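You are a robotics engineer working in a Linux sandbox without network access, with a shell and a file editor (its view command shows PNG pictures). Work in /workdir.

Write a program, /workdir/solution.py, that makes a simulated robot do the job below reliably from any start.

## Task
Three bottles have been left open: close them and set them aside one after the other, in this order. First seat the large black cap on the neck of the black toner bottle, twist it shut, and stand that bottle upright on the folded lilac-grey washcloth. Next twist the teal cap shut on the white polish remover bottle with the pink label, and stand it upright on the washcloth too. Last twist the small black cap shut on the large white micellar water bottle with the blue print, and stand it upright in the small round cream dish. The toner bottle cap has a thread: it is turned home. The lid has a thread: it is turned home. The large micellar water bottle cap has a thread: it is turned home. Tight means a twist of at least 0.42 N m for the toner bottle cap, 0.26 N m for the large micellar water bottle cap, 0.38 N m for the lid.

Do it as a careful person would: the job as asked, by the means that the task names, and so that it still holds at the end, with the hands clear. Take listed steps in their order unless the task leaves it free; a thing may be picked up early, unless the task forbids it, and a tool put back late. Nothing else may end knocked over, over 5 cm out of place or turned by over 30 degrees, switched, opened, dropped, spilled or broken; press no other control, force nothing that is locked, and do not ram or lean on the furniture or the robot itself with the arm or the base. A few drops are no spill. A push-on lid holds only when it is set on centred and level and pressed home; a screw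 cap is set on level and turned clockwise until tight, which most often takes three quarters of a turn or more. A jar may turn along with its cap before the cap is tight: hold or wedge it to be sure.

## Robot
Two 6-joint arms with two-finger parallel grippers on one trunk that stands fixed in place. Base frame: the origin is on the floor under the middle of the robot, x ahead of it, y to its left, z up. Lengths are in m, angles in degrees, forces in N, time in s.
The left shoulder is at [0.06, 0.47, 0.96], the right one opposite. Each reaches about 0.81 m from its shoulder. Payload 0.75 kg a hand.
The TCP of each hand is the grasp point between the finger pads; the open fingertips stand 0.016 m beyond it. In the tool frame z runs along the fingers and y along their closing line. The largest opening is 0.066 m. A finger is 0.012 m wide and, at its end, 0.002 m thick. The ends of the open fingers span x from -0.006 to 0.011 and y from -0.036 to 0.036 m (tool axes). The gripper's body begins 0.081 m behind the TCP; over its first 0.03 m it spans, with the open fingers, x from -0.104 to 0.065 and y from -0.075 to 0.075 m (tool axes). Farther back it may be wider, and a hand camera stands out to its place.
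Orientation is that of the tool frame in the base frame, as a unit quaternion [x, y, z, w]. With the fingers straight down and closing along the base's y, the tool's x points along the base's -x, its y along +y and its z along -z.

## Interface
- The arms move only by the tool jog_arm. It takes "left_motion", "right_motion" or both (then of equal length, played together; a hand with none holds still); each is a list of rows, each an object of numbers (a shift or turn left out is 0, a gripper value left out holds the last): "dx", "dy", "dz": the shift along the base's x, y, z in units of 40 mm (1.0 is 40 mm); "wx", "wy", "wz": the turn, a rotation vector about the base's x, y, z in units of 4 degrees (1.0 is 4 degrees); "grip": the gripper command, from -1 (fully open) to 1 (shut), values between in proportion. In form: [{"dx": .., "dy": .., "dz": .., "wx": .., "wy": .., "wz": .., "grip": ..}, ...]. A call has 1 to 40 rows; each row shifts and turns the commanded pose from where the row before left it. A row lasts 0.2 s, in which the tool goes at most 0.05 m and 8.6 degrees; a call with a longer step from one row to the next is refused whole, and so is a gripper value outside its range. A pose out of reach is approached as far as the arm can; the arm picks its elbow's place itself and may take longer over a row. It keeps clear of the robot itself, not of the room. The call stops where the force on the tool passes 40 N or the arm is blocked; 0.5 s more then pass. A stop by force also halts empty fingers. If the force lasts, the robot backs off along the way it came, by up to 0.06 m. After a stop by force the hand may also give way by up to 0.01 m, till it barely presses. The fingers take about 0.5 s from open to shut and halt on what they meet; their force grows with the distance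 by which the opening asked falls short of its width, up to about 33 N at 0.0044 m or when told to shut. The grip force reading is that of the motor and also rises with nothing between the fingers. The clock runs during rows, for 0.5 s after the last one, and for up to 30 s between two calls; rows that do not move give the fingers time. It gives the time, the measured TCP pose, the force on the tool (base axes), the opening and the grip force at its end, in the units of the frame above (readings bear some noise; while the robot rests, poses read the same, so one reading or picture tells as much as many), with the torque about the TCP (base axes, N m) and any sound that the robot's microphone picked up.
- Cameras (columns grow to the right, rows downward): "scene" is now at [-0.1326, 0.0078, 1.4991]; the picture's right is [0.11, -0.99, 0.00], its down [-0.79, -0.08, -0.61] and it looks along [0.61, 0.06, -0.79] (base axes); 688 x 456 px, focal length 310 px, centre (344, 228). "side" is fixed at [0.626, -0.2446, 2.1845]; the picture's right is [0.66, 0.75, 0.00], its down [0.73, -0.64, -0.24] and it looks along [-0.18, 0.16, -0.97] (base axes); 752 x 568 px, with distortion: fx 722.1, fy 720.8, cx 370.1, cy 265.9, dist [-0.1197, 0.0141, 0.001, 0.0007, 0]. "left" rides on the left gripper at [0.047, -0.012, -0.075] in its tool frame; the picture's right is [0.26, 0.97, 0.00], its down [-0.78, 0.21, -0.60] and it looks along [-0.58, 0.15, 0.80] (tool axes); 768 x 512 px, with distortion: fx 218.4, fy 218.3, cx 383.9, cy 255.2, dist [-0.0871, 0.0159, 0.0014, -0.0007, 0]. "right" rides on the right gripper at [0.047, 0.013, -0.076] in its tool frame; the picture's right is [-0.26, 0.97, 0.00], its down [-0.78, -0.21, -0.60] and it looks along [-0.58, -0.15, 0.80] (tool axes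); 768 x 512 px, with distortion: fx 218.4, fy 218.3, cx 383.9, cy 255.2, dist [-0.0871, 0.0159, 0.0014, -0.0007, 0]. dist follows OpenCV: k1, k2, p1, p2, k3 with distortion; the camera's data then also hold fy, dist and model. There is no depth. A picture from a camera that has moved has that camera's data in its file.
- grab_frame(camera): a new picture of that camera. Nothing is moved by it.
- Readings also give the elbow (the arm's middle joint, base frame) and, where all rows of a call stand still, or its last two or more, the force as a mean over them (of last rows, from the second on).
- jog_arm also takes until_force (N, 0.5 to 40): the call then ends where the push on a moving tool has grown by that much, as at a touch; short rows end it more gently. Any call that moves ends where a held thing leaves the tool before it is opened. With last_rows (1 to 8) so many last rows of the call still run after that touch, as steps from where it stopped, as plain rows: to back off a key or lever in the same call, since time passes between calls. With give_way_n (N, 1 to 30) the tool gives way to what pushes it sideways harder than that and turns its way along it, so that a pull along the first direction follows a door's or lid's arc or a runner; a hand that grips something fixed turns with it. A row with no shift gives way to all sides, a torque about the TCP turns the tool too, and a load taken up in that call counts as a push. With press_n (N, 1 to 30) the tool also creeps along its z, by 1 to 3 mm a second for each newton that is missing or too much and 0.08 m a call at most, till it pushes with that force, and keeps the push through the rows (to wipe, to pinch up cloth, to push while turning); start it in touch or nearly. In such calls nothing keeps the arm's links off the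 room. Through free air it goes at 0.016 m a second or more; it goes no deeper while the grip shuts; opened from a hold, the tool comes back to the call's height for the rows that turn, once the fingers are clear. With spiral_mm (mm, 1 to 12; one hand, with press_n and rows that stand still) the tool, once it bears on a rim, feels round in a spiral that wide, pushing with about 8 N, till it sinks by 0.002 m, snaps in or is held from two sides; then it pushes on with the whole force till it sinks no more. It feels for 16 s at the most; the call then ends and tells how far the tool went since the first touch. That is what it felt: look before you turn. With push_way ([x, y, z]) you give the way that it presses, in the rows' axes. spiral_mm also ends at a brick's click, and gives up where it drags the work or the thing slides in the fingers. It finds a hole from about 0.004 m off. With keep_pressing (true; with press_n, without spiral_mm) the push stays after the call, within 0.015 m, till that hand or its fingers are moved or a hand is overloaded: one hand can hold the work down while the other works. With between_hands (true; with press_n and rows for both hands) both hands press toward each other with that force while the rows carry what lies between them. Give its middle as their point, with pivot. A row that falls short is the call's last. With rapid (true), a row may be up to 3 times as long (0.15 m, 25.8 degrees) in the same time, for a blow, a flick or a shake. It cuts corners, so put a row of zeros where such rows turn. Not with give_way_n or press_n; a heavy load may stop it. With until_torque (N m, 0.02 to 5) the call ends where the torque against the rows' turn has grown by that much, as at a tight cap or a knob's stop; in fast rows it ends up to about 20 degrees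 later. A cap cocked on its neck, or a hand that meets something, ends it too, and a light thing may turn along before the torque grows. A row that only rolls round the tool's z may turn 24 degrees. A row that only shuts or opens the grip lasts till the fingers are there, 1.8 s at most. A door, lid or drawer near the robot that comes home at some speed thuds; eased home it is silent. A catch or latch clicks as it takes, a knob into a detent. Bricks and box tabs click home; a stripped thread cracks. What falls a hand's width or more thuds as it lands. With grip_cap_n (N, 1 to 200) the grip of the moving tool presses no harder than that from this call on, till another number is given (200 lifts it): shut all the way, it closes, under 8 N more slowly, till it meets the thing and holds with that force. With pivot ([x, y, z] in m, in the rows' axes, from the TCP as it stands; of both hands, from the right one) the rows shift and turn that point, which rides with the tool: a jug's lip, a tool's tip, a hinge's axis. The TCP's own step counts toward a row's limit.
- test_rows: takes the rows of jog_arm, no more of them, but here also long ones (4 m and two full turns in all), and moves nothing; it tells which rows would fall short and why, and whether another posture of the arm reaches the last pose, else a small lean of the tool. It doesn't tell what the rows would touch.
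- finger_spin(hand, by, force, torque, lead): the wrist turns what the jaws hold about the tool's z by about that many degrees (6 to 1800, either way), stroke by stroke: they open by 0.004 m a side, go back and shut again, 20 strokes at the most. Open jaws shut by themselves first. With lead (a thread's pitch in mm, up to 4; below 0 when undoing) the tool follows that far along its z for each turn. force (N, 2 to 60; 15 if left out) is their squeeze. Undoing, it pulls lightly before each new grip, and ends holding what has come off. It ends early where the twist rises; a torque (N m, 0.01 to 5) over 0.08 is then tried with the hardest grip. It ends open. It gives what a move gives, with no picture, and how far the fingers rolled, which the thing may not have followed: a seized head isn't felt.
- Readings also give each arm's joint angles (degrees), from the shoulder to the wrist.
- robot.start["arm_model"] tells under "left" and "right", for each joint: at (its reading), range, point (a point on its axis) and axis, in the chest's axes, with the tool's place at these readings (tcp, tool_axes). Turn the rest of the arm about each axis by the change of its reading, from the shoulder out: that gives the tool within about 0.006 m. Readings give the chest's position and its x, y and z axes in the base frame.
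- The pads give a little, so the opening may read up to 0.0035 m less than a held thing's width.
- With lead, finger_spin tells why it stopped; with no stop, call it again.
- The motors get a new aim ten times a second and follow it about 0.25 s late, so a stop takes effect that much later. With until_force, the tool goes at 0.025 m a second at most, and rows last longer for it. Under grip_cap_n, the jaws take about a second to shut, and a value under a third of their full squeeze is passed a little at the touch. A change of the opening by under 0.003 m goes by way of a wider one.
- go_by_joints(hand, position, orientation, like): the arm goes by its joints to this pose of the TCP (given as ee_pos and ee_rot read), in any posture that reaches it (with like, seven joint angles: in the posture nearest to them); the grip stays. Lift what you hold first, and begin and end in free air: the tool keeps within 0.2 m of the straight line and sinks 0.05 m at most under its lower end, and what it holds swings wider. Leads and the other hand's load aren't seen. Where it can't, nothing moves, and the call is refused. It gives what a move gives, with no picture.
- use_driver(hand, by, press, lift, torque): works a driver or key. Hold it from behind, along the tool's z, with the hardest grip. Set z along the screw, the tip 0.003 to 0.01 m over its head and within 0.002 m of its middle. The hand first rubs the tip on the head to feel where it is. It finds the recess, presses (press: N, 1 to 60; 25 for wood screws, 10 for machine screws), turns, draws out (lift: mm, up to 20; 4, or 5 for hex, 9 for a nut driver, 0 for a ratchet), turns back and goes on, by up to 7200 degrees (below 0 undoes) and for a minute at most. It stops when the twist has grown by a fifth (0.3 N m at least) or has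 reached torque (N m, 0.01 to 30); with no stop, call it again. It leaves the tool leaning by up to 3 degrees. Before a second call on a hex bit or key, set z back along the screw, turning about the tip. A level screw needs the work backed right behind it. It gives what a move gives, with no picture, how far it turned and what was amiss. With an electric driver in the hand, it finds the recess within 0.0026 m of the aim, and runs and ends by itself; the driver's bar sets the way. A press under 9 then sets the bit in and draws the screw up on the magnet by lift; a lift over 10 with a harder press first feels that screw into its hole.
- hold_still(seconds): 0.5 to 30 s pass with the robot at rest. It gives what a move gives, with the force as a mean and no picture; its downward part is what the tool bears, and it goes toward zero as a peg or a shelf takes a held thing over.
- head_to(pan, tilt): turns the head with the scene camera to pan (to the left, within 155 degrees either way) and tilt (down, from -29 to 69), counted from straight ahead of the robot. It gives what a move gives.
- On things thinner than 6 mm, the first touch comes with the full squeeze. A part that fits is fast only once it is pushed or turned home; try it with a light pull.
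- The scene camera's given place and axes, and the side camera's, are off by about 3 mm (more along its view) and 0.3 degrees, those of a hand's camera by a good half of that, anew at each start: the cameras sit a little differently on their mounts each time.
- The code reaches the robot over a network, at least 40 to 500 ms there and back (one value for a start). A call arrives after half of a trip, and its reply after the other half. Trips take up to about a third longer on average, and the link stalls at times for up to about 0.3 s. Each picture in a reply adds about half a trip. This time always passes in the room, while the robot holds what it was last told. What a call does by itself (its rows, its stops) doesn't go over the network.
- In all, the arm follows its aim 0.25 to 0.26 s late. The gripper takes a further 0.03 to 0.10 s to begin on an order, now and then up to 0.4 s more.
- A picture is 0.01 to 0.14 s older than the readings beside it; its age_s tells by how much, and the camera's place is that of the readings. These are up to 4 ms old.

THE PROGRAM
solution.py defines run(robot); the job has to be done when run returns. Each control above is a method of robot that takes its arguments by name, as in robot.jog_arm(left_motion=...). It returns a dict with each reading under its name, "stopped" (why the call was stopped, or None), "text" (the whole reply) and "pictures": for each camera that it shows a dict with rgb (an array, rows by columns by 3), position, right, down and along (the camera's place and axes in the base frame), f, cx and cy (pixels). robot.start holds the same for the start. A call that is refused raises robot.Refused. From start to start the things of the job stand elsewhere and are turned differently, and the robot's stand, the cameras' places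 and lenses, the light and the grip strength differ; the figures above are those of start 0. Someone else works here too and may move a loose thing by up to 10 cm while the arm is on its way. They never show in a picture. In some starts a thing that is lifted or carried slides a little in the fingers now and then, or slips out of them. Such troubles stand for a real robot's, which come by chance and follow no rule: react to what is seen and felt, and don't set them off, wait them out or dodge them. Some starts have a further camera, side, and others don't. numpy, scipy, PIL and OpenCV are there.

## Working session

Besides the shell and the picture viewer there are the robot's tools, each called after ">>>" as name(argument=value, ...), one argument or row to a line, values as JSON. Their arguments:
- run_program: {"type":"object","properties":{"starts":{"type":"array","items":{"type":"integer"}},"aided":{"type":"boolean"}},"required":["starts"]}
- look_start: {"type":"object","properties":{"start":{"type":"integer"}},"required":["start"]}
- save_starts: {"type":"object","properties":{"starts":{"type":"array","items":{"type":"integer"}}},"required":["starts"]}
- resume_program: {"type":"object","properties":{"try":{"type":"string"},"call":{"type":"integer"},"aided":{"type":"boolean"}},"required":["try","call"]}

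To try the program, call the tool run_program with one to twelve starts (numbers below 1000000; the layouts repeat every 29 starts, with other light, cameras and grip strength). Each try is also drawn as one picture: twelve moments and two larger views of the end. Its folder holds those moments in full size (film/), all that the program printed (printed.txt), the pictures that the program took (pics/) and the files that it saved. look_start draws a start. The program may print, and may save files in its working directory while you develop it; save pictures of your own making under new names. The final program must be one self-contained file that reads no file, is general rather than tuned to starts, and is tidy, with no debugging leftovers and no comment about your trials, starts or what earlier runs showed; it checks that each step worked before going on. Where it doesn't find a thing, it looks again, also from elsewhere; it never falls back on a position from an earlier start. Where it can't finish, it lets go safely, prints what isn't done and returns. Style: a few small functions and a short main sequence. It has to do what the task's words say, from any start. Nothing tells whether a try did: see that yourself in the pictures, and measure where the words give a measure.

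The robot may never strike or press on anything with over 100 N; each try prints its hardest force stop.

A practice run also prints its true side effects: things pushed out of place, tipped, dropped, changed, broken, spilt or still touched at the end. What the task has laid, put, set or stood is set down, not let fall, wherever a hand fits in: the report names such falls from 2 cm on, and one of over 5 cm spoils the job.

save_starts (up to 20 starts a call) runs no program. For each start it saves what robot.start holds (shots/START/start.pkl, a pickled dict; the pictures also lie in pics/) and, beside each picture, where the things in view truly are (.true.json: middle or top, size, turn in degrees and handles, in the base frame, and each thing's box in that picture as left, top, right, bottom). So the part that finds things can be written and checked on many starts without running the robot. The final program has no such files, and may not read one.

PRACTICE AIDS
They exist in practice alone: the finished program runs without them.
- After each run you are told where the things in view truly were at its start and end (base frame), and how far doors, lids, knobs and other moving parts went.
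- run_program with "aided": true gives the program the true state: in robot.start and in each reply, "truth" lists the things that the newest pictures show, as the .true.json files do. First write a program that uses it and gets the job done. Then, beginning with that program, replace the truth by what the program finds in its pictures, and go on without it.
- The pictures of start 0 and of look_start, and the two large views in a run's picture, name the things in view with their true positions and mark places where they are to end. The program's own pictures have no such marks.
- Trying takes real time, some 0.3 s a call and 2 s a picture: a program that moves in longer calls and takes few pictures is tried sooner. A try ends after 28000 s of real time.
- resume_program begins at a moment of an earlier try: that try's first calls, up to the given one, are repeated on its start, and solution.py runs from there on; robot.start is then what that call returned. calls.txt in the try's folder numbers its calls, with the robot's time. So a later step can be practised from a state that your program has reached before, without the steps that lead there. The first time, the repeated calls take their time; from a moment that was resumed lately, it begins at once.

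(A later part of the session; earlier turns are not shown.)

```bash
cd /workdir && cat src/70_steps.py dev/debug.py build.sh s.sh l.sh m.py sub.py tools.py
```

```text
def survey(world, things):
    """Find things afresh: the plain ones with the head's camera, the rest with the right hand's as well."""
    for thing in things:
        world.forget(thing)
    views = [world.picture("scene")]
    world.counter = world.counter or Counter(views[0])
    missing = world.find(views, things, 0.28)
    world.update(views[0])
    for ahead, rolls in ((0.12, (0, 110, -100)), (0.2, (-50, 50, 160))):
        for roll in rolls:
            world.right.move(world.counter.corner + [ahead, -0.06, 0.23], 0, roll * DEG)
            views.append(world.picture("right"))
            world.update(views[-1])
        missing = world.find(views, missing, 0.06)
        world.look("right")
        if not missing:
            return
    raise Trouble("not found: " + ", ".join(thing.name for thing in missing))


def take(world, arm, thing, grip, lean, roll):
    """Bring the open hand to grip(thing), watching the thing on the way, and close it."""
    for stage in range(len(arm.way_in(grip(thing), thing)) - 1):
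        arm.move(arm.way_in(grip(thing), thing)[stage], lean, roll)
        world.confirm(thing, arm.side, "right", "scene")
    arm.settle(arm.way_in(grip(thing), thing)[-2])
    arm.settle(grip(thing))
    world.look(arm.side)
    arm.settle(grip(thing))
    arm.grip(2 * thing.radius + 0.006, 2 * thing.radius, 0)
    check_grip(arm, thing)


def check_grip(arm, thing):
    if not -0.008 < arm.opening - 2 * thing.radius < 0.002:
        raise Trouble(f"the {arm.side} hand does not hold the {thing.name}")


def let_go(world, arm, thing):
    """Open the hand and draw it back."""
    arm.relax()
    arm.grip(2 * thing.radius + 0.002, 2 * thing.radius + 0.008, FULL_OPENING)
    for point in arm.way_in(arm.tcp, thing)[-2::-1]:
        arm.move(point)


def set_down(world, arm, thing, floor):
    """Lower the held thing until it bears on the floor under it, and let go."""
    world.carried()
    tcp = arm.tcp + (floor + 0.012 - thing.foot[2]) * Z
    arm.settle(tcp)
    arm.lower(tcp, 0.025)
    world.carried()
    world.note(thing, [*thing.foot[:2], floor], [0.003, 0.003, 1e-4, 1e-3, 1e-3])
    let_go(world, arm, thing)


def carry(world, arm, bottle, goal, roll=0):
    """Carry the gripped bottle to just above goal."""
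    world.attach(arm, bottle)
    for point, rolled in zip(route(world, arm, bottle, goal, roll), np.linspace(arm.roll, roll, 3)):
        arm.move(point, roll=rolled, step=0.012)
        check_grip(arm, bottle)
    arm.settle(point)


def bring(world, bottle, cap):
    """Stand the bottle where both hands can work on it."""
    place, right = work_place(world, bottle, cap), world.right
    if length(place - bottle.foot) > 0:
        others = [thing for thing in world.known if thing is not bottle]
        _, lean, roll = top_grip(right, bottle, others)
        take(world, right, bottle, lambda thing: thing.at(thing.grip_height), lean, roll)
        carry(world, right, bottle, place, top_grip(right, Thing(bottle.name, place), others, lean)[2])
        set_down(world, right, bottle, COUNTER_HEIGHT)
        world.confirm(bottle, "right")


def fetch_cap(world, bottle, cap):
    """Pick up the cap and hold it high beside the neck, where the camera sees both."""
    right = world.right
    _, lean, roll = top_grip(right, cap, [thing for thing in world.known if thing is not cap])
    take(world, right, cap, lambda thing: thing.at(thing.grip_height), lean, roll)
    world.attach(right, cap)
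    right.move([*right.tcp[:2], TRAVEL_HEIGHT])
    beside = bottle.foot - 0.03 * unit((bottle.foot - SHOULDER["right"]) * [1, 1, 0])
    right.move([*beside[:2], TRAVEL_HEIGHT], roll=0 if lean else -ROLL_LIMIT)
    check_grip(right, cap)
    world.confirm(bottle, "right")


def seat(world, bottle, cap):
    """Set the cap on the neck of the held bottle."""
    right = world.right
    world.note(bottle, bottle.foot, [0.002, 0.002, 0.0005, DEG, DEG])
    right.move([*right.tcp[:2], bottle.at(bottle.mouth + cap.grip_height + 0.018)[2]])
    world.confirm(bottle, "right")
    for gap in (0.012, 0.004):
        if not world.inspect(cap, "right") or cap.axis[2] < np.cos(6 * DEG):
            raise Trouble(f"the {cap.name} has slipped")
        tcp = right.tcp + bottle.at(bottle.mouth + gap) - cap.foot
        right.settle(tcp)
    right.lower(tcp, 0.022)
    world.inspect(cap, "right")
    if cap.foot[2] > bottle.at(bottle.mouth - 0.004)[2]:
        raise Trouble(f"the {cap.name} did not go over the neck")


def tighten(world, cap, twist):
    """Turn the cap clockwise, stroke by stroke, until it takes the twist with a margin."""
    right, tcp = world.right, world.right.tcp
    for _ in range(4):
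        while right.lean == 0 and right.roll < ROLL_LIMIT - 10 * DEG:
            right.spin(15 * DEG if right.twist < 0.15 else 4 * DEG)
            if right.twist > 1.2 * twist + WRIST_FRICTION:
                return
        right.relax()
        right.grip(2 * cap.radius + 0.016)
        right.move(tcp, 0, -ROLL_LIMIT)
        right.settle(tcp - 0.002 * Z)
        right.grip(0)
    raise Trouble(f"the {cap.name} does not get tight")


def stand(world, bottle, cap, place):
    """Stand the bottle that the left hand holds at its place."""
    world.attach(world.left, cap)
    carry(world, world.left, bottle, place)
    world.look("scene", "right")
    set_down(world, world.left, bottle, place[2])
    world.forget(cap)
    world.left.move(PARKED["left"])
    world.look("scene")


def run(robot):
    world = World(robot)
    left, right, things = world.left, world.right, world.things
    robot.head_to(pan=-5, tilt=50)
    right.move(PARKED["right"], roll=0)
    left.move([0.33, 0.4, 1.1], roll=0)
    left.turn_sideways(PARKED["left"])
    survey(world, list(things.values()))
    middle, lengthways = find_cloth(world.picture("scene"), world.counter)
    for bottle, cap, twist, place in (("toner bottle", "large black cap", 0.42, lambda: middle + 0.07 * lengthways),
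                                      ("polish remover bottle", "teal cap", 0.38, lambda: middle - 0.01 * lengthways),
                                      ("micellar water bottle", "small black cap", 0.26, lambda: things["dish"].at(DISH_FLOOR))):
        bottle, cap = things[bottle], things[cap]
        bring(world, bottle, cap)
        fetch_cap(world, bottle, cap)
        take(world, left, bottle, side_grip, SIDE_LEAN, 0)
        seat(world, bottle, cap)
        tighten(world, cap, twist)
        world.carried()
        world.forget(cap)
        let_go(world, right, cap)
        right.move(PARKED["right"], roll=0)
        stand(world, bottle, cap, place())


# ---- development only ----
import pickle, functools, traceback
np.set_printoptions(precision=4, suppress=True, linewidth=220)
TRUE_NAME={"toner bottle":"toner bottle","polish remover bottle":"polish remover bottle","micellar water bottle":"large micellar water bottle","dish":"trinket dish","large black cap":"toner bottle cap","teal cap":"lid","small black cap":"large micellar water bottle cap"}
TRUTH={}; LOG=[]; NCALL=[0]; LOGF=open('log.txt','w',buffering=1)
def say(*a): print(*a,file=LOGF)
def mm(v): return (np.asarray(v)*1e3).round(1)
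class Spy:
    def __init__(s,robot): s.r=robot; s.start=robot.start; s.Refused=robot.Refused; s.take(robot.start)
    def take(s,r):
        for t in r.get('truth',[]): TRUTH[t['name']]=dict(t,n=NCALL[0])
    def __getattr__(s,name):
        def call(**k):
            r=getattr(s.r,name)(**k); NCALL[0]+=1; s.take(r)
            if name=='grab_frame': return r
            h=k.get('hand') or ('left' if 'left_motion' in k else 'right')
            opts=' '.join(f"{a[0].upper()}{len(b)}{'g' if 'grip' in b[0] else ''}" if 'motion' in a else f'{a}={b}' for a,b in k.items() if a not in('hand','position','orientation','like'))
            extra=[l for l in r['text'].split('\n') if l.split(':')[0] not in s.start and 'joints allow' not in l and 'mean force' not in l and 'stops so far' not in l]
            say(f"#{NCALL[0]} {r['t']:.0f}s {name if name!='jog_arm' else ''}{opts} p",r[h+'_ee_pos'],'F',r[h+'_ft_force'],'T',r[h+'_torque'],'o',r[h+'_opening'],r[h+'_finger_force'],'q',r[h+'_joint angles'][4:],*extra,*(['STOP',r['stopped']] if r['stopped'] else []))
            return r
        return call
def error_of(t):
    T=TRUTH.get(TRUE_NAME[t.name])
    if not T: return ''
    return f"err{mm(t.at(T['size'][2]/2)-T['centre'])} yaw {T['yaw']:.0f} tilt {T['tilt']} z{T['foot_top_z']}"+('' if T['n']>=NCALL[0] else f" (at #{T['n']})")
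def draw(view,things,tag=''):
    im=(view.image*(.75+.25*view.free[...,None])).astype(np.uint8); im=cv2.resize(im,None,fx=2,fy=2,interpolation=cv2.INTER_CUBIC)
    for t in things:
        for u in view.contour(t,things)[1]:
            cv2.circle(im,tuple(np.round((u*2+.5)*16).astype(int).tolist()),8,(0,255,0),-1,cv2.LINE_AA,4)
    cv2.imwrite(f'fit_{NCALL[0]:03d}_{view.camera}{tag}.jpg',im[:,:,::-1],[1,80])
_update=World.update
def update(self,view,*a,**k):
    arm=self.arms.get(view.camera); p0=arm.tcp if arm else view.eye; R0=view.axes
    m=_update(self,view,*a,**k); self.last_view=view
    say(f'#{NCALL[0]} LOOK',view.camera,'shift',mm((arm.tcp if arm else view.eye)-p0),Rotation.from_matrix(view.axes@R0.T).as_rotvec(degrees=True).round(1),' '.join(f'{t.name[:3]}={v:.2f}' for t,v in m.items()),*(((arm.joint_error/DEG).round(1),mm(arm.mount_error)) if arm else ()))
    draw(view,self.known+self.carried())
    return m
World.update=update
_inspect=World.inspect
def inspect(self,thing,*a):
    ok=_inspect(self,thing,*a); arm,f,ax=self.riding[thing]; o=self.known+self.carried()
    say('  HELD',thing.name,ok,f'{self.last_view.match(thing,o):.2f}',mm(f),ax.round(3),'foot',thing.foot,error_of(thing)); draw(self.last_view,o)
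    return ok
World.inspect=inspect
_follow=Arm.follow
def follow(self,path,touching=False):
    q0=self.angles.copy(); c0=self.command.copy(); _follow(self,path,touching)
    LOG.append((NCALL[0],self.side,q0,c0,np.array(path),self.angles.copy(),touching,self.opening))
    say('     miss',mm(self.tcp-chain(self.side,path[-1]+self.joint_error)[0]),((self.angles-path[-1])/DEG).round(2))
Arm.follow=follow
_search=search
def search(views,counter,name,others):
    r=_search(views,counter,name,others); say('  SEARCH',name,len(views),round(r[0],3),r[1],error_of(Thing(name,r[1])))
    if len(views)>1: pickle.dump(([{k:(v.astype(np.uint8) if k=='image' else v) for k,v in w.__dict__.items() if k!='directions'} for w in views],counter.__dict__),open(f'views_{NCALL[0]:03d}.pkl','wb'))
    return r
def traced(f):
    @functools.wraps(f)
    def g(*a,**k):
        ts=[x for x in a if isinstance(x,Thing)]
        say(f'>> {f.__name__} #{NCALL[0]}',*[t.name for t in ts])
        try: r=f(*a,**k)
        except Trouble as e: say(f'!! {f.__name__} #{NCALL[0]}',e); raise
        say(f'<< {f.__name__} #{NCALL[0]}','' if r is None else str(r).replace('\n',''),*[f'| {t.name[:3]} {t.foot} {error_of(t)}' for t in ts])
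        return r
    return g
for _n in 'survey take let_go set_down carry bring fetch_cap seat tighten stand work_place route find_cloth recover close'.split():
    if _n in globals(): globals()[_n]=traced(globals()[_n])
_run=run
def run(robot):
    try: _run(Spy(robot))
    except Exception: say(traceback.format_exc()); print(traceback.format_exc()[-400:])
    pickle.dump(LOG,open('moves.pkl','wb'))
cd /workdir; cat src/*.py > lib.py; cat src/*.py dev/debug.py > solution.py; python3 -c "import lib"
# summary of a run's log: s.sh RUN [from-call]
for f in /workdir/runs/$1*/log.txt; do echo == $f; awk -v n=${2:-0} '{if(match($0,/#[0-9]+/)){c=substr($0,RSTART+1,RLENGTH-1)+0; if(c>=n) on=1}} on' $f | grep -v '^#[0-9]* [0-9]*s.*\]$\|miss\|^>>\|LOOK\|<< let_go\|<< bring\|<< route\|<< carry\|<< fetch\|^ *File\|^ *[~^]' | sed 's/  */ /g' | cut -c1-200; done
# l.sh RUN from to
awk -v a=$2 -v b=$3 '{if(match($0,/^#[0-9]+/)) c=substr($0,2,RLENGTH-1)+0} c>=a&&c<=b' /workdir/runs/$1*/log.txt | sed 's/  */ /g; s/\[ /[/g; s/, / /g' | awk '/^ miss/{sub(/\] \[.*/,"]"); printf "%s",$0; next}{printf "\n%s",$0}' | cut -c1-${4:-170}; echo
import sys,glob,cv2,numpy as np
# m.py run cols scale crop(x0,y0,x1,y1 fractions or -) patterns...
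run=sorted(glob.glob(f'/workdir/runs/{sys.argv[1]}*'))[0]; n=int(sys.argv[2]); W=int(sys.argv[3])
c=[0,0,1,1] if sys.argv[4]=='-' else list(map(float,sys.argv[4].split(',')))
ims=[]
for p in sys.argv[5:]:
    for f in sorted(glob.glob(f'{run}/{p}')):
        im=cv2.imread(f); h,w=im.shape[:2]; im=im[int(c[1]*h):int(c[3]*h),int(c[0]*w):int(c[2]*w)]
        H=int(W*(c[3]-c[1])/(c[2]-c[0])*2/3); im=cv2.resize(im,(W,H),interpolation=cv2.INTER_AREA if im.shape[1]>W else cv2.INTER_CUBIC)
        cv2.putText(im,f.split('/')[-1][:-4],(4,14),0,.5,(0,255,255),1); ims.append(im)
while len(ims)%n: ims.append(ims[0]*0)
cv2.imwrite('/workdir/v.png',np.vstack([np.hstack(ims[i:i+n]) for i in range(0,len(ims),n)]))
def sub(p,*pairs):
    import glob
    p=glob.glob(f'/workdir/src/{p}*')[0] if '/' not in p else '/workdir/'+p
    s=open(p).read()
    for a,b in pairs:
        assert s.count(a)==1,(p,s.count(a),a); s=s.replace(a,b)
    open(p,'w').write(s)
import pickle, json, glob, os, numpy as np
def load(n):
    s=pickle.load(open(f'/workdir/shots/{n}/start.pkl','rb'))
    T={}
    for f in glob.glob(f'/workdir/shots/{n}/pics/*.true.json'):
        for t in json.load(open(f))['things']: T[t['name']]=t
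    return s,T
import cv2
from scipy.spatial.transform import Rotation as Rot
np.set_printoptions(precision=4, suppress=True, linewidth=200)
def proj(c,P):
    A=np.array([c['right'],c['down'],c['along']]); q=(np.asarray(P,float)-c['position'])@A.T
    x=q[...,0]/q[...,2];y=q[...,1]/q[...,2]
    k1,k2,p1,p2,k3=c.get('dist',np.zeros(5)); r2=x*x+y*y; g=1+k1*r2+k2*r2**2+k3*r2**3
    u=x*g+2*p1*x*y+p2*(r2+2*x*x); v=y*g+p1*(r2+2*y*y)+2*p2*x*y
    return np.stack([c['f']*u+c['cx'],c.get('fy',c['f'])*v+c['cy']],-1)
def circ(c,r,n=60):
    a=np.linspace(0,2*np.pi,n); return np.array(c)+np.c_[r*np.cos(a),r*np.sin(a),0*a]
def draw(im,uv,col,s=1,off=(0,0)):
    uv=(np.asarray(uv)-off+.5)*s-.5
    if np.abs(uv).max()<1e4: cv2.polylines(im,[np.round(uv*16).astype(np.int32)],False,col,1,cv2.LINE_AA,4)
def overlay(c,T):
    im=c['rgb'].copy()
    for t in T:
        if 'size' in t:
            for z in t['foot_top_z']: draw(im,proj(c,circ([*t['centre'][:2],z],t['size'][0]/2 if z<.9 else .01)),(0,255,0))
    return im
def mont(ims,n,name='v.png'):
    ims=list(ims)
    while len(ims)%n: ims.append(ims[0]*0)
    cv2.imwrite('/workdir/'+name,np.vstack([np.hstack(ims[i:i+n]) for i in range(0,len(ims),n)])[:,:,::-1])
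def log(run): return pickle.load(open(sorted(glob.glob(f'/workdir/runs/{run}*/log.pkl'))[-1],'rb'))
```

```bash
cd /workdir && ls runs; sh s.sh 010; ls runs/010*/ | head -30
```

```text
003_start0
004_start0
004_start1
004_start9
005_start0
006_start0
007_start0
008_start0
009_start0
010_start0
== /workdir/runs/010_start0/log.txt
 SEARCH toner bottle 1 0.391 [ 0.4038 -0.1612 0.82 ] err[ 3.8 -3.2 -0. ] yaw 88 tilt 0 z[0.82, 0.976]
 SEARCH dish 1 0.525 [ 0.4498 -0.0195 0.82 ] err[-0.2 -2.5 -0.5] yaw -53 tilt 0 z[0.82, 0.853]
 SEARCH teal cap 1 0.375 [ 0.3464 -0.038 0.82 ] err[ 0.4 -3. 0. ] yaw -135 tilt 0 z[0.82, 0.838]
 SEARCH large black cap 1 0.504 [ 0.3055 -0.0819 0.82 ] err[ 1.5 -3.9 0. ] yaw -135 tilt 0 z[0.82, 0.86]
 SEARCH small black cap 1 0.407 [ 0.3964 -0.0723 0.82 ] err[ 0.4 -1.3 0. ] yaw -135 tilt 0 z[0.82, 0.838]
 SEARCH micellar water bottle 1 0.205 [ 0.535 -0.3328 0.82 ] err[ 7. -5.8 0. ] yaw 59 tilt 0 z[0.82, 0.954]
 SEARCH polish remover bottle 1 0.115 [ 0.8007 -0.1622 0.82 ] err[289.7 33.8 0.5] yaw -155 tilt 0 z[0.82, 0.953]
 SEARCH micellar water bottle 4 0.184 [ 0.5308 -0.3329 0.82 ] err[ 2.8 -5.9 0. ] yaw 59 tilt 0 z[0.82, 0.954]
 SEARCH polish remover bottle 4 0.028 [ 0.7985 -0.1602 0.82 ] err[287.5 35.8 0.5] yaw -155 tilt 0 z[0.82, 0.953]
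 SEARCH polish remover bottle 7 0.083 [ 0.5113 -0.1999 0.82 ] err[ 0.3 -3.9 0.5] yaw -155 tilt 0 z[0.82, 0.953]
<< survey #19 
<< find_cloth #20 (array([0.5887, 0.1757, 0.832 ]), array([0.7431, 0.6691, 0. ]))
<< work_place #20 [ 0.399 -0.1612 0.82 ] | ton [ 0.399 -0.1612 0.82 ] err[-1. -3.2 -0. ] yaw 88 tilt 0 z[0.82, 0.976] | lar [ 0.3036 -0.08 0.82 ] err[-0.4 -2. 0. ] yaw -135 tilt 0 z[0.82, 0.86]
<< take #31 | lar [ 0.3035 -0.0797 0.82 ] err[-1.5 -1.7 -1. ] yaw -134 tilt 1 z[0.82, 0.861]
<< take #51 | ton [ 0.3954 -0.1582 0.82 ] err[-3.5 0.8 -1. ] yaw 88 tilt 1 z[0.821, 0.978]
 HELD large black cap True 0.84 [ 2.2 0. 38.8] [-0.031 -0.031 -0.999] foot [ 0.3772 -0.1749 0.9894] err[-4.7 0.3 -1.6] yaw 21 tilt 3 z[0.99, 1.033]
 HELD large black cap True 0.93 [ 3.4 -0.1 36.2] [-0.071 -0.026 -0.997] foot [ 0.3948 -0.158 0.9899] err[-4.6 0.6 -1.2] yaw 21 tilt 3 z[0.99, 1.033]
 HELD large black cap True 0.93 [ 2.8 -0.3 36.5] [-0.055 -0.022 -0.998] foot [ 0.3936 -0.1593 0.9682] err[-4.7 0.3 -1.9] yaw 20 tilt 2 z[0.969, 1.01]
<< seat #66 | ton [ 0.3953 -0.1586 0.82 ] err[-4.4 0.3 -4. ] yaw 88 tilt 1 z[0.824, 0.981] | lar [ 0.3936 -0.1593 0.9682] err[-4.7 0.3 -1.9] yaw 20 tilt 2 z[0.969, 1.01]
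<< tighten #85 | lar [ 0.3936 -0.1593 0.9682] err[-2.7 -1.7 4.1] yaw 120 tilt 0 z[0.964, 1.004]
<< set_down #117 | ton [0.6416 0.2232 0.832 ] err[-2.4 -0.8 4. ] yaw 122 tilt 1 z[0.827, 0.984]
<< stand #119 | ton [0.6417 0.224 0.832 ] err[-2.3 0. 4. ] yaw 122 tilt 1 z[0.827, 0.984] | lar [0.6364 0.2201 0.9669] err[-6.6 -3.7 -3.2] yaw 158 tilt 1 z[0.97, 1.01]
<< work_place #119 [ 0.4102 -0.1843 0.82 ] | pol [ 0.5058 -0.1965 0.82 ] err[-5.2 -0.5 0.5] yaw -155 tilt 0 z[0.82, 0.953] | tea [ 0.3425 -0.0353 0.82 ] err[-3.5 -0.3 -0. ] yaw -135 tilt 0 z[0.82, 0.8
<< take #136 | pol [ 0.5058 -0.1967 0.8199] err[-4.2 -0.7 -0.6] yaw -155 tilt 1 z[0.82, 0.954]
<< set_down #153 | pol [ 0.4117 -0.1841 0.82 ] err[-3.3 0.9 0.5] yaw -147 tilt 0 z[0.82, 0.953]
<< take #170 | tea [ 0.3423 -0.0352 0.82 ] err[-4.6 0.8 0. ] yaw -135 tilt 0 z[0.82, 0.838]
<< take #187 | pol [ 0.4103 -0.1855 0.82 ] err[-4.7 -0.5 -0.5] yaw -147 tilt 0 z[0.82, 0.953]
 HELD teal cap True 0.88 [ 1.7 0.3 17.5] [-0.004 -0.02 -1. ] foot [ 0.3876 -0.2037 0.9739] err[-2.5 1.4 1.9] yaw 60 tilt 1 z[0.972, 0.99]
 HELD teal cap True 0.89 [ 1.2 -0.1 17.7] [-0.001 -0.019 -1. ] foot [ 0.41 -0.1849 0.9644] err[-3.1 0.2 0.4] yaw 60 tilt 1 z[0.964, 0.982]
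 HELD teal cap True 0.93 [ 0.8 0.2 17.7] [-0.002 -0.016 -1. ] foot [ 0.412 -0.1834 0.9447] err[-3.1 0.6 0.7] yaw 60 tilt 1 z[0.944, 0.963]
<< seat #207 | pol [ 0.4103 -0.1856 0.8199] err[-5.1 -1.2 -2.6] yaw -147 tilt 0 z[0.823, 0.956] | tea [ 0.412 -0.1834 0.9447] err[-3.1 0.6 0.7] yaw 60 tilt 1 z[0.944, 0.963]
<< tighten #226 | tea [ 0.412 -0.1834 0.9447] err[-2.1 1.6 -1.3] yaw 159 tilt 2 z[0.945, 0.964]
<< set_down #257 | pol [0.583 0.1669 0.832 ] err[-2. -2.1 3.5] yaw -119 tilt 0 z[0.828, 0.961]
<< stand #259 | pol [0.5834 0.1685 0.832 ] err[-1.6 -0.5 3.5] yaw -119 tilt 0 z[0.828, 0.961] | tea [0.5793 0.1688 0.95 ] err[-5.9 -1.4 3. ] yaw -169 tilt 0 z[0.947, 0.965]
<< work_place #259 [ 0.4458 -0.1902 0.82 ] | mic [ 0.5243 -0.3271 0.8201] err[-3.7 -0.1 0.1] yaw 59 tilt 0 z[0.82, 0.954] | sma [ 0.392 -0.0705 0.82 ] err[-4. 0.5 -0. ] yaw -135 tilt 0 z[0.82, 0.838]
<< take #270 | mic [ 0.5238 -0.3276 0.8201] err[-5.2 0.4 0.1] yaw 59 tilt 0 z[0.82, 0.954]
<< set_down #288 | mic [ 0.4457 -0.1889 0.82 ] err[-4.3 1.1 0. ] yaw 78 tilt 0 z[0.82, 0.954]
<< take #300 | sma [ 0.3918 -0.0712 0.82 ] err[-4.2 -0.2 -1. ] yaw -136 tilt 0 z[0.821, 0.839]
<< take #326 | mic [ 0.4459 -0.1889 0.82 ] err[-4.1 1.1 -0. ] yaw 77 tilt 0 z[0.82, 0.954]
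 HELD small black cap True 0.76 [ 3.3 0.1 19.8] [-0.015 -0. -1. ] foot [ 0.4221 -0.2037 0.9727] err[-2. 1.3 1.7] yaw 18 tilt 1 z[0.971, 0.99]
 HELD small black cap True 0.96 [ 2.7 0. 20.2] [-0.012 -0.004 -1. ] foot [ 0.4457 -0.1895 0.9648] err[-3.4 0.5 -0.2] yaw 17 tilt 0 z[0.965, 0.983]
 HELD small black cap True 0.90 [ 2. -0.6 20.7] [-0.001 -0.011 -1. ] foot [ 0.4467 -0.1873 0.9532] err[-3.5 1.7 -0.8] yaw 18 tilt 1 z[0.953, 0.972]
!! seat #343 the small black cap did not go over the neck
Traceback (most recent call last):
<run_path>.Trouble: the small black cap did not go over the neck

calls.txt
film
film.png
fit_005_scene.jpg
fit_007_right.jpg
fit_009_right.jpg
fit_011_right.jpg
fit_012_right.jpg
fit_014_right.jpg
fit_016_right.jpg
fit_018_right.jpg
fit_019_right.jpg
fit_022_right.jpg
fit_024_right.jpg
fit_028_right.jpg
fit_034_right.jpg
fit_036_left.jpg
fit_038_left.jpg
fit_040_left.jpg
fit_047_left.jpg
fit_053_right.jpg
fit_054_right.jpg
fit_057_right.jpg
fit_066_right.jpg
fit_099_scene.jpg
fit_100_right.jpg
fit_119_scene.jpg
fit_121_right.jpg
fit_123_right.jpg
fit_134_right.jpg
```

View /workdir/start0/pics/000_scene.png

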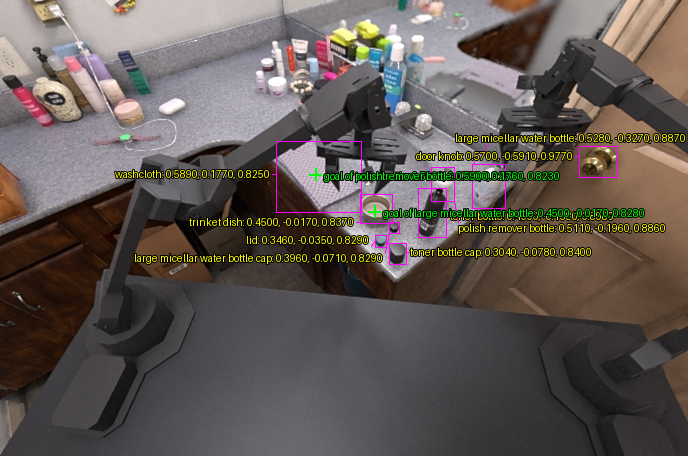

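```bash
cd /workdir && sh l.sh 010 318 345 200; sh l.sh 010 51 88 200
```

```text
#318 534s L1 p [0.4533 -0.1857 0.8993] F [13.0 -23.3 -6.6] T [0.26 0.2 -0.01] o 0.0659 0.1 q [0.0 -15.3 0.9] miss [-1.2 -0.9 -2.3]
#319 536s L1 p [0.454 -0.1841 0.8968] F [14.6 -24.3 -10.6] T [-0.28 -0.19 -0.03] o 0.0659 0.1 q [-1.1 -15.1 2.0] miss [-0.4 0.8 -4.8]
#320 LOOK left shift [-0. 0.1 -0.3] [0. -0. -0.] mic=0.74 [-0.6 0.2 -0.1 1.6 1.3 -0.6] [3.5 -2.5 -2.5]
#321 538s L1 p [0.4545 -0.1841 0.9004] F [3.3 -4.1 -8.3] T [0.12 0.04 -0.07] o 0.0659 0.1 q [0.7 -14.9 0.3] miss [0.2 0.5 -1.5]
#322 539s L1 p [0.4536 -0.1852 0.9044] F [9.0 -15.8 -7.9] T [0.31 0.24 0.05] o 0.0659 0.1 q [-0.5 -15.3 1.1] miss [-0.6 -0.6 2.4]
#323 540s L1 p [0.4536 -0.1854 0.9046] F [-12.2 19.3 2.6] T [-0.28 -0.16 0.01] o 0.0659 0.1 q [-0.5 -14.9 1.3] miss [-0.6 -0.8 2.6]
#324 541s L1 p [0.455 -0.1845 0.9045] F [-1.9 4.4 3.4] T [-0.12 -0.18 0.0] o 0.0659 0.1 q [1.7 -14.9 -0.6] miss [0.7 0. 2.6]
#325 542s L1 p [0.4537 -0.1852 0.9042] F [2.8 -6.5 4.0] T [0.26 0.23 -0.01] o 0.0659 0.1 q [0.0 -15.0 0.6] miss [-0.6 -0.6 2.3]
#326 544s L4g p [0.4536 -0.1847 0.9029] F [-4.1 4.4 3.8] T [0.2 0.21 0.05] o 0.0522 32.6 q [-0.9 -15.2 1.7]
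<< take #326 | mic [0.4459 -0.1889 0.82 ] err[-4.1 1.1 -0. ] yaw 77 tilt 0 z[0.82 0.954]
>> seat #326 micellar water bottle small black cap
#327 546s R3 p [0.423 -0.2027 0.9924] F [1.9 -0.1 5.8] T [-0.21 0.28 -0.03] o 0.024 33.0 q [-0.6 81.5 -168.2] miss [-0.6 -0. 0.7]
#328 LOOK right shift [0. 0.2 0.2] [0. -0. 0.] mic=0.75 [-0.2 0. -0. 0.5 1.4 -5. ] [0. -0.5 -0.5]
#329 LOOK right shift [0.1 0.1 0.1] [0. -0. -0.] mic=0.76 [-0.2 -0. -0. 0.5 1.4 -5. ] [0. -0.5 -0.5]
 HELD small black cap True 0.76 [3.3 0.1 19.8] [-0.015 -0. -1. ] foot [0.4221 -0.2037 0.9727] err[-2. 1.3 1.7] yaw 18 tilt 1 z[0.971 0.99]
#330 549s R4 p [0.4461 -0.1878 0.983] F [-15.3 -11.1 -4.9] T [0.2 -0.31 0.08] o 0.024 33.0 q [-0.3 83.7 -168.3] miss [-1.2 -0.2 -2.5]
#331 550s R1 p [0.4476 -0.1879 0.9834] F [-12.6 -8.9 -4.1] T [0.17 -0.09 0.0] o 0.024 32.4 q [-0.6 83.9 -168.0] miss [0.3 -0.3 -2.1]
#332 552s R1 p [0.4476 -0.1879 0.9851] F [0.1 0.0 -7.9] T [0.18 -0.36 0.05] o 0.024 33.1 q [-0.5 84.2 -167.7] miss [0.3 -0.3 -0.4]
#333 LOOK right shift [-0.3 -0.2 -0.3] [-0.1 0.1 0. ] dis=0.97 mic=0.93 [-0.2 0. -0. 0.5 1.5 -5.1] [0. -0.5 -0.5]
 HELD small black cap True 0.96 [2.7 0. 20.2] [-0.012 -0.004 -1. ] foot [0.4457 -0.1895 0.9648] err[-3.4 0.5 -0.2] yaw 17 tilt 0 z[0.965 0.983]
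#334 554s R1 p [0.4488 -0.1869 0.9799] F [17.8 13.2 2.8] T [-0.15 0.33 -0.04] o 0.024 33.2 q [-0.5 82.5 -168.0] miss [0.5 0.4 1.7]
#335 555s R1 p [0.4478 -0.1864 0.9785] F [1.5 2.5 4.5] T [-0.21 0.1 -0.03] o 0.024 32.9 q [-0.3 82.1 -168.0] miss [-0.5 0.9 0.3]
#336 556s R1 p [0.4481 -0.1875 0.9761] F [-15.0 -11.5 -5.7] T [0.29 -0.25 0.0] o 0.024 32.9 q [-0.5 82.4 -168.1] miss [-0.2 -0.2 -2.1]
#337 557s R1 p [0.4484 -0.1877 0.9766] F [7.5 5.4 -2.3] T [-0.13 0.38 -0.02] o 0.024 33.0 q [-0.6 82.5 -167.7] miss [0.1 -0.4 -1.6]
#338 558s R1 p [0.4485 -0.1877 0.9784] F [0.2 0.8 -8.2] T [0.23 -0.35 -0.01] o 0.024 32.8 q [-0.6 82.5 -167.7] miss [0.2 -0.4 0.2]
#339 559s R2 p [0.4475 -0.1867 0.9742] F [3.4 2.0 5.8] T [-0.26 0.29 -0.01] o 0.024 33.2 q [-0.3 81.7 -168.2] miss [-0.8 0.6 -1. ]
#340 561s R1 p [0.4478 -0.1861 0.9739] F [9.9 7.8 14.7] T [-0.39 0.4 0.01] o 0.024 32.7 q [-0.3 81.3 -168.2] miss [-0.5 1.2 1.7]
#341 562s R2 p [0.4481 -0.186 0.9739] F [8.8 7.4 16.5] T [-0.37 0.37 -0.05] o 0.024 32.9 q [-0.3 81.2 -168.2] miss [-0.2 1.3 4.7]
#342 563s R3 p [0.4491 -0.186 0.9739] F [8.2 7.7 18.8] T [-0.4 0.44 -0.02] o 0.024 32.6 q [-0.5 80.8 -168.0] miss [0.8 1.3 7.6]
#343 LOOK right shift [0. -0.2 0.1] [0. 0. -0.] dis=0.99 mic=0.71 [-0.2 -0. -0. 0.5 1.5 -5.1] [0. -0.5 -0.5]
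 HELD small black cap True 0.90 [2. -0.6 20.7] [-0.001 -0.011 -1. ] foot [0.4467 -0.1873 0.9532] err[-3.5 1.7 -0.8] yaw 18 tilt 1 z[0.953 0.972]
!! seat #343 the small black cap did not go over the neck
Traceback (most recent call last):
 File "solution.py" line 1036 in run
 try: _run(Spy(robot))
 ~~~~^^^^^^^^^^^^
 File "solution.py" line 957 in run
 seat(world bottle cap)
 ~~~~^^^^^^^^^^^^^^^^^^^^
 File "solution.py" line 1027 in g
 try: r=f(*a,**k)
 ~^^^^^^^^
 File "solution.py" line 911 in seat
 raise Trouble(f"the {cap.name} did not go over the neck")
<run_path>.Trouble: the small black cap did not go over the neck


#51 123s L4g p [0.4043 -0.1542 0.926] F [2.2 -4.4 -1.4] T [0.37 0.13 -0.05] o 0.0419 33.1 q [-0.1 -24.2 0.9]
<< take #51 | ton [0.3954 -0.1582 0.82 ] err[-3.5 0.8 -1. ] yaw 88 tilt 1 z[0.821 0.978]
>> seat #51 toner bottle large black cap
#52 124s R1 p [0.3789 -0.1727 1.028] F [1.8 1.6 6.4] T [-0.24 0.33 -0.03] o 0.0371 33.3 q [-0.4 87.2 -168.0] miss [1. -0.6 0.4]
#53 LOOK right shift [0.2 0.1 -0. ] [0. -0. 0.] mic=0.87 pol=0.79 ton=0.66 [-0.2 -0.2 0.2 0.4 1.1 -4.9] [-1. -1. 1.5]
#54 LOOK right shift [0. -0. -0.1] [0. 0. -0.] mic=0.88 pol=0.82 ton=0.58 [-0.2 -0.2 0.2 0.4 1.1 -4.9] [-1. -1. 1.5]
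 HELD large black cap True 0.84 [2.2 0. 38.8] [-0.031 -0.031 -0.999] foot [0.3772 -0.1749 0.9894] err[-4.7 0.3 -1.6] yaw 21 tilt 3 z[0.99 1.033]
#55 128s R3 p [0.3956 -0.1572 1.0239] F [-12.6 -12.1 -7.9] T [0.29 -0.25 0.0] o 0.0371 32.5 q [-0.4 89.3 -168.0] miss [0.2 -0.6 -2.5]
#56 129s R1 p [0.3957 -0.1567 1.0259] F [1.4 0.1 -7.8] T [0.15 -0.23 0.0] o 0.0371 32.6 q [-0.3 89.6 -168.3] miss [0.3 -0.1 -0.5]
#57 LOOK right shift [0.1 0.1 -0. ] [0.1 0. -0. ] dis=0.96 mic=0.89 pol=0.71 ton=0.74 [-0.2 -0.2 0.3 0.5 1.1 -4.9] [-1. -1. 1.5]
 HELD large black cap True 0.93 [3.4 -0.1 36.2] [-0.071 -0.026 -0.997] foot [0.3948 -0.158 0.9899] err[-4.6 0.6 -1.2] yaw 21 tilt 3 z[0.99 1.033]
#58 131s R2 p [0.3946 -0.1578 1.018] F [15.1 14.3 5.8] T [-0.21 0.33 0.0] o 0.0371 32.8 q [-0.4 87.4 -168.3] miss [-0.3 -0.2 2. ]
#59 132s R1 p [0.3953 -0.1579 1.0156] F [-7.8 -8.4 -2.1] T [0.25 -0.12 0.04] o 0.0371 33.0 q [-0.7 87.2 -167.7] miss [0.4 -0.3 -0.4]
#60 134s R1 p [0.3951 -0.1579 1.0122] F [3.5 2.8 5.3] T [-0.27 0.29 0.0] o 0.0371 33.5 q [-0.7 86.6 -167.8] miss [0.2 -0.3 -0.8]
#61 135s R1 p [0.3956 -0.157 1.0117] F [-1.6 0.2 4.1] T [-0.21 0.11 0.0] o 0.0371 33.1 q [-0.7 86.3 -167.9] miss [0.7 0.5 1.7]
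#62 136s R2 p [0.3954 -0.1579 1.0075] F [14.7 14.8 3.5] T [-0.27 0.2 -0.06] o 0.0371 33.1 q [-0.4 85.7 -168.1] miss [0.5 -0.3 0.5]
#63 138s R2 p [0.395 -0.1584 1.0071] F [16.2 14.2 5.8] T [-0.29 0.46 0.05] o 0.0371 33.0 q [-0.5 85.1 -168.1] miss [0.1 -0.8 3.1]
#64 139s R3 p [0.3947 -0.1577 1.0045] F [-2.8 -3.9 4.3] T [0.18 -0.14 0.05] o 0.0371 33.2 q [-0.5 84.4 -168.0] miss [-0.2 -0.2 3.5]
#65 140s R3 p [0.3947 -0.1578 1.0043] F [-1.6 -0.1 10.4] T [-0.37 0.46 0.05] o 0.0371 33.0 q [-0.3 84.4 -167.9] miss [-0.2 -0.2 6.3]
#66 LOOK right shift [0.1 -0.3 0.2] [-0. 0. -0.] dis=0.99 mic=0.89 pol=0.71 ton=0.55 [-0.2 -0.2 0.3 0.5 1.1 -4.9] [-1. -1. 1.5]
 HELD large black cap True 0.93 [2.8 -0.3 36.5] [-0.055 -0.022 -0.998] foot [0.3936 -0.1593 0.9682] err[-4.7 0.3 -1.9] yaw 20 tilt 2 z[0.969 1.01]
<< seat #66 | ton [0.3953 -0.1586 0.82 ] err[-4.4 0.3 -4. ] yaw 88 tilt 1 z[0.824 0.981] | lar [0.3936 -0.1593 0.9682] err[-4.7 0.3 -1.9] yaw 20 tilt 2 z[0.969 1.01]
>> tighten #66 large black cap
#67 143s R2 p [0.3947 -0.1571 1.0037] F [2.2 3.0 11.3] T [-0.37 0.55 0.09] o 0.0371 33.0 q [-0.3 84.2 -153.3]
#68 144s R2 p [0.3942 -0.1565 1.0033] F [2.4 4.3 12.2] T [-0.23 0.4 0.06] o 0.0371 33.5 q [-0.2 84.1 -138.1]
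#69 146s R2 p [0.394 -0.1561 1.0029] F [1.9 3.5 9.5] T [-0.16 0.34 0.1] o 0.0371 32.8 q [-0.1 84.0 -123.1]
#70 147s R2 p [0.394 -0.1558 1.0027] F [-0.6 2.7 7.8] T [-0.01 0.16 0.14] o 0.0371 33.1 q [0.0 83.9 -108.4]
#71 148s R2 p [0.3939 -0.1555 1.0025] F [2.2 3.2 9.7] T [-0.11 0.21 0.1] o 0.0371 32.8 q [0.0 83.9 -93.2]
#72 150s R2 p [0.3938 -0.1551 1.0023] F [-7.4 -4.8 1.8] T [0.55 -0.18 0.07] o 0.0371 32.7 q [0.0 83.8 -78.0]
#73 151s R2 p [0.394 -0.1549 1.0021] F [1.6 2.9 9.9] T [-0.04 0.18 0.05] o 0.0371 34.0 q [-0.1 83.8 -63.1]
#74 152s R2 p [0.3941 -0.155 1.0019] F [-6.4 -3.8 2.0] T [0.58 -0.34 0.04] o 0.0371 32.8 q [-0.1 83.8 -48.1]
#75 153s R2 p [0.3943 -0.1552 1.0018] F [7.3 8.5 13.2] T [-0.07 0.13 0.05] o 0.0371 33.1 q [-0.1 83.8 -33.1]
#76 155s R2 p [0.3945 -0.1554 1.0014] F [-1.1 1.4 6.2] T [0.25 -0.49 0.09] o 0.0371 32.9 q [-0.1 83.7 -18.5]
#77 156s R2 p [0.3949 -0.1557 1.0013] F [-2.3 -1.2 5.9] T [0.08 -0.43 0.1] o 0.0371 32.9 q [-0.2 83.7 -3.4]
#78 157s R2 p [0.3954 -0.1563 1.0013] F [-1.1 -0.2 5.6] T [0.3 -0.52 0.07] o 0.0371 33.2 q [-0.2 83.7 11.8]
#79 159s R2 p [0.3954 -0.1568 1.0008] F [-6.4 -4.8 2.4] T [0.27 -0.29 0.04] o 0.0371 32.9 q [-0.2 83.8 26.8]
#80 160s R2 p [0.3959 -0.157 1.0007] F [5.3 4.7 9.2] T [-0.26 0.09 0.09] o 0.0371 33.1 q [-0.3 83.7 41.9]
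#81 161s R2 p [0.396 -0.1575 1.0005] F [3.0 3.6 10.0] T [-0.07 0.06 0.08] o 0.0371 33.4 q [-0.2 83.7 56.9]
#82 163s R2 p [0.3962 -0.1577 1.0002] F [0.1 0.3 7.0] T [0.01 0.06 0.08] o 0.0371 33.0 q [-0.3 83.7 71.8]
#83 164s R2 p [0.3963 -0.1574 0.9994] F [9.2 7.9 14.0] T [-0.23 0.32 0.5] o 0.0371 33.2 q [-0.3 83.4 85.3]
#84 165s R1 p [0.3958 -0.1569 0.999] F [9.8 7.7 13.7] T [-0.3 0.2 0.57] o 0.0371 32.9 q [-0.4 83.3 89.3]
#85 166s R1 p [0.3952 -0.1564 0.999] F [-3.7 -3.4 3.0] T [0.49 -0.28 0.61] o 0.0371 32.6 q [-0.4 83.3 93.1]
<< tighten #85 | lar [0.3936 -0.1593 0.9682] err[-2.7 -1.7 4.1] yaw 120 tilt 0 z[0.964 1.004]
>> let_go #85 large black cap
#86 168s R2 p [0.3952 -0.1564 0.9992] F [-1.2 -0.4 -1.4] T [-0.13 -0.14 -0.01] o 0.0371 33.1 q [-0.4 83.3 93.3] miss [-0. -0. 0.2]
#87 170s R4g p [0.3949 -0.1564 0.9993] F [-7.0 -5.9 -6.5] T [0.36 -0.25 -0.01] o 0.0656 0.0 q [-0.3 83.4 93.2]
#88 171s R2 p [0.3953 -0.1565 1.0377] F [-13.4 -13.8 -7.7] T [0.27 -0.21 0.03] o 0.0656 0.0 q [-0.6 91.3 93.3] miss [0.4 -0.1 0.4]
```

```bash
cd /workdir && tail -8 runs/010*/calls.txt | cut -c1-200; cat > solution.py <<'E'
import numpy as np
def show(r,tag):
    T={t['name']:t for t in r.get('truth',[])}
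    extra=[l for l in r['text'].split('\n') if ':' not in l[:24] ]
    print(tag,round(r['t'],1),r['right_ee_pos'],r['right_ft_force'],r['right_torque'],r['stopped'],extra)
    for n in ('large micellar water bottle','large micellar water bottle cap'):
        if n in T: print('   ',T[n]['centre'],T[n]['tilt'],T[n]['yaw'],T[n]['foot_top_z'])
def run(robot):
    show(robot.start,'start')
    r=robot.jog_arm(right_motion=[{'dy':0.003/0.04}]); show(r,'off')
    show(robot.grab_frame(camera='right'),'pic')
    r=robot.jog_arm(right_motion=[{}]*10,press_n=8,spiral_mm=4); show(r,'spiral'); print(r['text'])
    show(robot.grab_frame(camera='right'),'pic')
    r=robot.jog_arm(right_motion=[{}]*3); show(r,'still')
    for i in range(6):
        r=robot.jog_arm(right_motion=[{'dz':0.004/0.04}]); show(r,'up')
E
```

```text
336 555.9 s jog_arm
337 557.0 s jog_arm
338 558.1 s jog_arm
339 559.4 s jog_arm
340 560.6 s jog_arm
341 561.9 s jog_arm
342 563.4 s jog_arm
343 563.8 s grab_frame
```

>>> resume_program(
  try="010_start0",
  call=338,
  aided=true,
)

```text
start 0: the program crashed; ended at 560 s after 2 calls; force stops 0; side effects: micellar is still touched; micellar/cap is still touched; picture: runs/011_start0/film.png
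truly, at the start (base frame, m): toner bottle middle [0.4, -0.158, 0.898], turned 88.0 degrees; washcloth middle [0.589, 0.177, 0.825], its own corners [[0.654, 0.322, 0.823], [0.438, 0.142, 0.823], [0.441, 0.136, 0.829], [0.656, 0.316, 0.829]], 53% lying open; polish remover bottle middle [0.511, -0.196, 0.886], turned -155.0 degrees; large micellar water bottle middle [0.528, -0.327, 0.887], turned 59.0 degrees; trinket dish middle [0.45, -0.017, 0.837], turned -53.0 degrees; toner bottle cap middle [0.304, -0.078, 0.84], turned -135.0 degrees; lid middle [0.346, -0.035, 0.829], turned -135.0 degrees; large micellar water bottle cap middle [0.396, -0.071, 0.829], turned -135.0 degrees; door knob middle [0.57, -0.591, 0.977], turned to -0.0 degrees (shut 0.0, open 50.0)
truly, at the end (base frame, m): toner bottle middle [0.644, 0.224, 0.906], turned 122.0 degrees; washcloth middle [0.589, 0.177, 0.825], its own corners [[0.654, 0.322, 0.823], [0.439, 0.142, 0.823], [0.441, 0.136, 0.829], [0.656, 0.316, 0.829]], 53% lying open; polish remover bottle middle [0.585, 0.169, 0.895], turned -119.0 degrees; large micellar water bottle middle [0.45, -0.19, 0.887], turned 77.0 degrees; trinket dish middle [0.45, -0.017, 0.837], turned -53.0 degrees; large micellar water bottle cap middle [0.451, -0.188, 0.972], turned 18.0 degrees; lid middle [0.585, 0.17, 0.956], turned -169.0 degrees; cold tap middle [0.847, -0.167, 0.866], turned to 0.0 degrees (shut 0.0, open 120.0); door knob middle [0.57, -0.591, 0.977], turned to -0.0 degrees (shut 0.0, open 50.0)
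truly, parts that move: door knob turns from 0 (shut) to 50 (open) degrees: -0 at the start, -0 to -0 on the way, -0 at the end; cold tap turns from 0 (shut) to 120 (open) degrees: 0 at the start, 0 to 0 on the way, 0 at the end; hot tap turns from 0 (shut) to 120 (open) degrees: 0 at the start, 0 to 0 on the way, 0 at the end; floss box lid turns from 0 (shut) to 110 (open) degrees: -0 at the start, -0 to -0 on the way, -0 at the end
start 558.1 [0.4484, -0.1879, 0.9782] [0.7, 0.8, -7.3] [0.23, -0.31, -0.01] None ["right joints allow a turn about the tool's z of: [340.0, 0.0]"]
    [0.45, -0.19, 0.887] 0 77.0 [0.82, 0.954]
    [0.45, -0.19, 0.967] 1 17.0 [0.958, 0.976]
off 559.2 [0.4496, -0.1861, 0.9827] [-2.9, -3.0, -7.5] [0.19, -0.34, 0.02] None ["right joints allow a turn about the tool's z of: [340.0, 0.0]"]
    [0.45, -0.19, 0.887] 0 77.0 [0.82, 0.954]
    [0.451, -0.189, 0.971] 1 18.0 [0.962, 0.981]
Traceback (most recent call last):
  File "solution.py", line 11, in run
    show(robot.grab_frame(camera='right'),'pic')
    ~~~~^^^^^^^^^^^^^^^^^^^^^^^^^^^^^^^^^^^^^^^^
  File "solution.py", line 5, in show
    print(tag,round(r['t'],1),r['right_ee_pos'],r['right_ft_force'],r['right_torque'],r['stopped'],extra)
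                    ~^^^^^
KeyError: 't'
```

```bash
cd /workdir && cat > solution.py <<'E'
import numpy as np
def show(r,tag):
    T={t['name']:t for t in r.get('truth',[])}
    if 't' in r:
        print(tag,round(r['t'],1),r['right_ee_pos'],r['right_ft_force'],r['right_torque'],r['stopped'])
    else:
      for n in ('large micellar water bottle','large micellar water bottle cap'):
        if n in T: print('   ',T[n]['centre'],T[n]['tilt'],T[n]['yaw'],T[n]['foot_top_z'])
def run(robot):
    show(robot.start,'start')
    r=robot.jog_arm(right_motion=[{'dy':0.003/0.04,'dz':-0.008/0.04}]); show(r,'off')
    show(robot.grab_frame(camera='right'),'pic')
    r=robot.jog_arm(right_motion=[{}]*10,press_n=8,spiral_mm=4); show(r,'spiral'); print([l for l in r['text'].split('\n') if l.split(':')[0] not in robot.start])
    show(robot.grab_frame(camera='right'),'pic')
    r=robot.jog_arm(right_motion=[{}]*3); show(r,'still')
    for i in range(6):
        r=robot.jog_arm(right_motion=[{'dz':0.004/0.04}]); show(r,'up')
E
```

```text
(no output)
```

>>> resume_program(
  try="010_start0",
  call=338,
  aided=true,
)

```text
start 0: the program ran to its end; ended at 582 s after 11 calls; force stops 0; side effects: micellar is still touched; micellar/cap is still touched; picture: runs/012_start0/film.png
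truly, at the start (base frame, m): toner bottle middle [0.4, -0.158, 0.898], turned 88.0 degrees; washcloth middle [0.589, 0.177, 0.825], its own corners [[0.654, 0.322, 0.823], [0.438, 0.142, 0.823], [0.441, 0.136, 0.829], [0.656, 0.316, 0.829]], 53% lying open; polish remover bottle middle [0.511, -0.196, 0.886], turned -155.0 degrees; large micellar water bottle middle [0.528, -0.327, 0.887], turned 59.0 degrees; trinket dish middle [0.45, -0.017, 0.837], turned -53.0 degrees; toner bottle cap middle [0.304, -0.078, 0.84], turned -135.0 degrees; lid middle [0.346, -0.035, 0.829], turned -135.0 degrees; large micellar water bottle cap middle [0.396, -0.071, 0.829], turned -135.0 degrees; door knob middle [0.57, -0.591, 0.977], turned to -0.0 degrees (shut 0.0, open 50.0)
truly, at the end (base frame, m): toner bottle middle [0.644, 0.224, 0.906], turned 122.0 degrees; washcloth middle [0.589, 0.177, 0.825], its own corners [[0.654, 0.322, 0.823], [0.439, 0.142, 0.823], [0.441, 0.136, 0.829], [0.656, 0.316, 0.829]], 53% lying open; polish remover bottle middle [0.585, 0.169, 0.895], turned -119.0 degrees; large micellar water bottle middle [0.448, -0.192, 0.887], turned 77.0 degrees; trinket dish middle [0.45, -0.017, 0.837], turned -53.0 degrees; large micellar water bottle cap middle [0.448, -0.192, 0.969], turned 12.0 degrees; lid middle [0.585, 0.17, 0.956], turned -169.0 degrees; cold tap middle [0.847, -0.167, 0.866], turned to 0.0 degrees (shut 0.0, open 120.0); door knob middle [0.57, -0.591, 0.977], turned to -0.0 degrees (shut 0.0, open 50.0)
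truly, parts that move: door knob turns from 0 (shut) to 50 (open) degrees: -0 at the start, -0 to -0 on the way, -0 at the end; cold tap turns from 0 (shut) to 120 (open) degrees: 0 at the start, 0 to 0 on the way, 0 at the end
start 558.1 [0.4484, -0.1879, 0.9782] [0.7, 0.8, -7.3] [0.23, -0.31, -0.01] None
off 559.2 [0.4498, -0.1849, 0.9797] [13.4, 9.1, 3.7] [-0.27, 0.29, 0.01] None
    [0.45, -0.19, 0.887] 0 77.0 [0.82, 0.954]
    [0.451, -0.188, 0.968] 1 18.0 [0.959, 0.977]
spiral 572.5 [0.4469, -0.1889, 0.9634] [4.6, 3.9, 4.1] [-0.23, 0.27, 0.02] stopped in row 10 (right hand): it sank and bears again, or is held from two sides; the commanded pose is now the measured one
['left_mean force: [-2.51, 3.47, 3.69]', 'right_mean force: [4.12, 3.15, 12.61]', 'the right tool went since the first touch: [-0.0033, -0.0045, -0.0113]', 'stopped in row 10 (right hand): it sank and bears again, or is held from two sides; the commanded pose is now the measured one']
    [0.448, -0.191, 0.887] 0 77.0 [0.82, 0.954]
    [0.448, -0.191, 0.952] 0 13.0 [0.943, 0.962]
still 574.6 [0.4469, -0.189, 0.9635] [3.5, 3.3, 3.3] [-0.23, 0.22, 0.02] None
up 575.8 [0.4465, -0.1893, 0.9636] [-7.7, -4.9, -6.8] [0.26, -0.51, 0.01] None
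up 576.9 [0.4464, -0.1893, 0.9662] [-7.2, -4.7, -5.5] [0.2, -0.33, -0.02] None
up 578.0 [0.446, -0.1897, 0.9674] [-4.2, -3.6, -7.4] [0.22, -0.41, 0.02] None
up 579.1 [0.4462, -0.1896, 0.9715] [-5.7, -4.6, -6.2] [0.18, -0.38, -0.03] None
up 580.2 [0.4463, -0.1895, 0.9753] [-5.5, -2.9, -7.1] [0.2, -0.35, 0.0] None
up 581.3 [0.4467, -0.1892, 0.9797] [-5.8, -4.2, -7.5] [0.16, -0.33, 0.0] None
```

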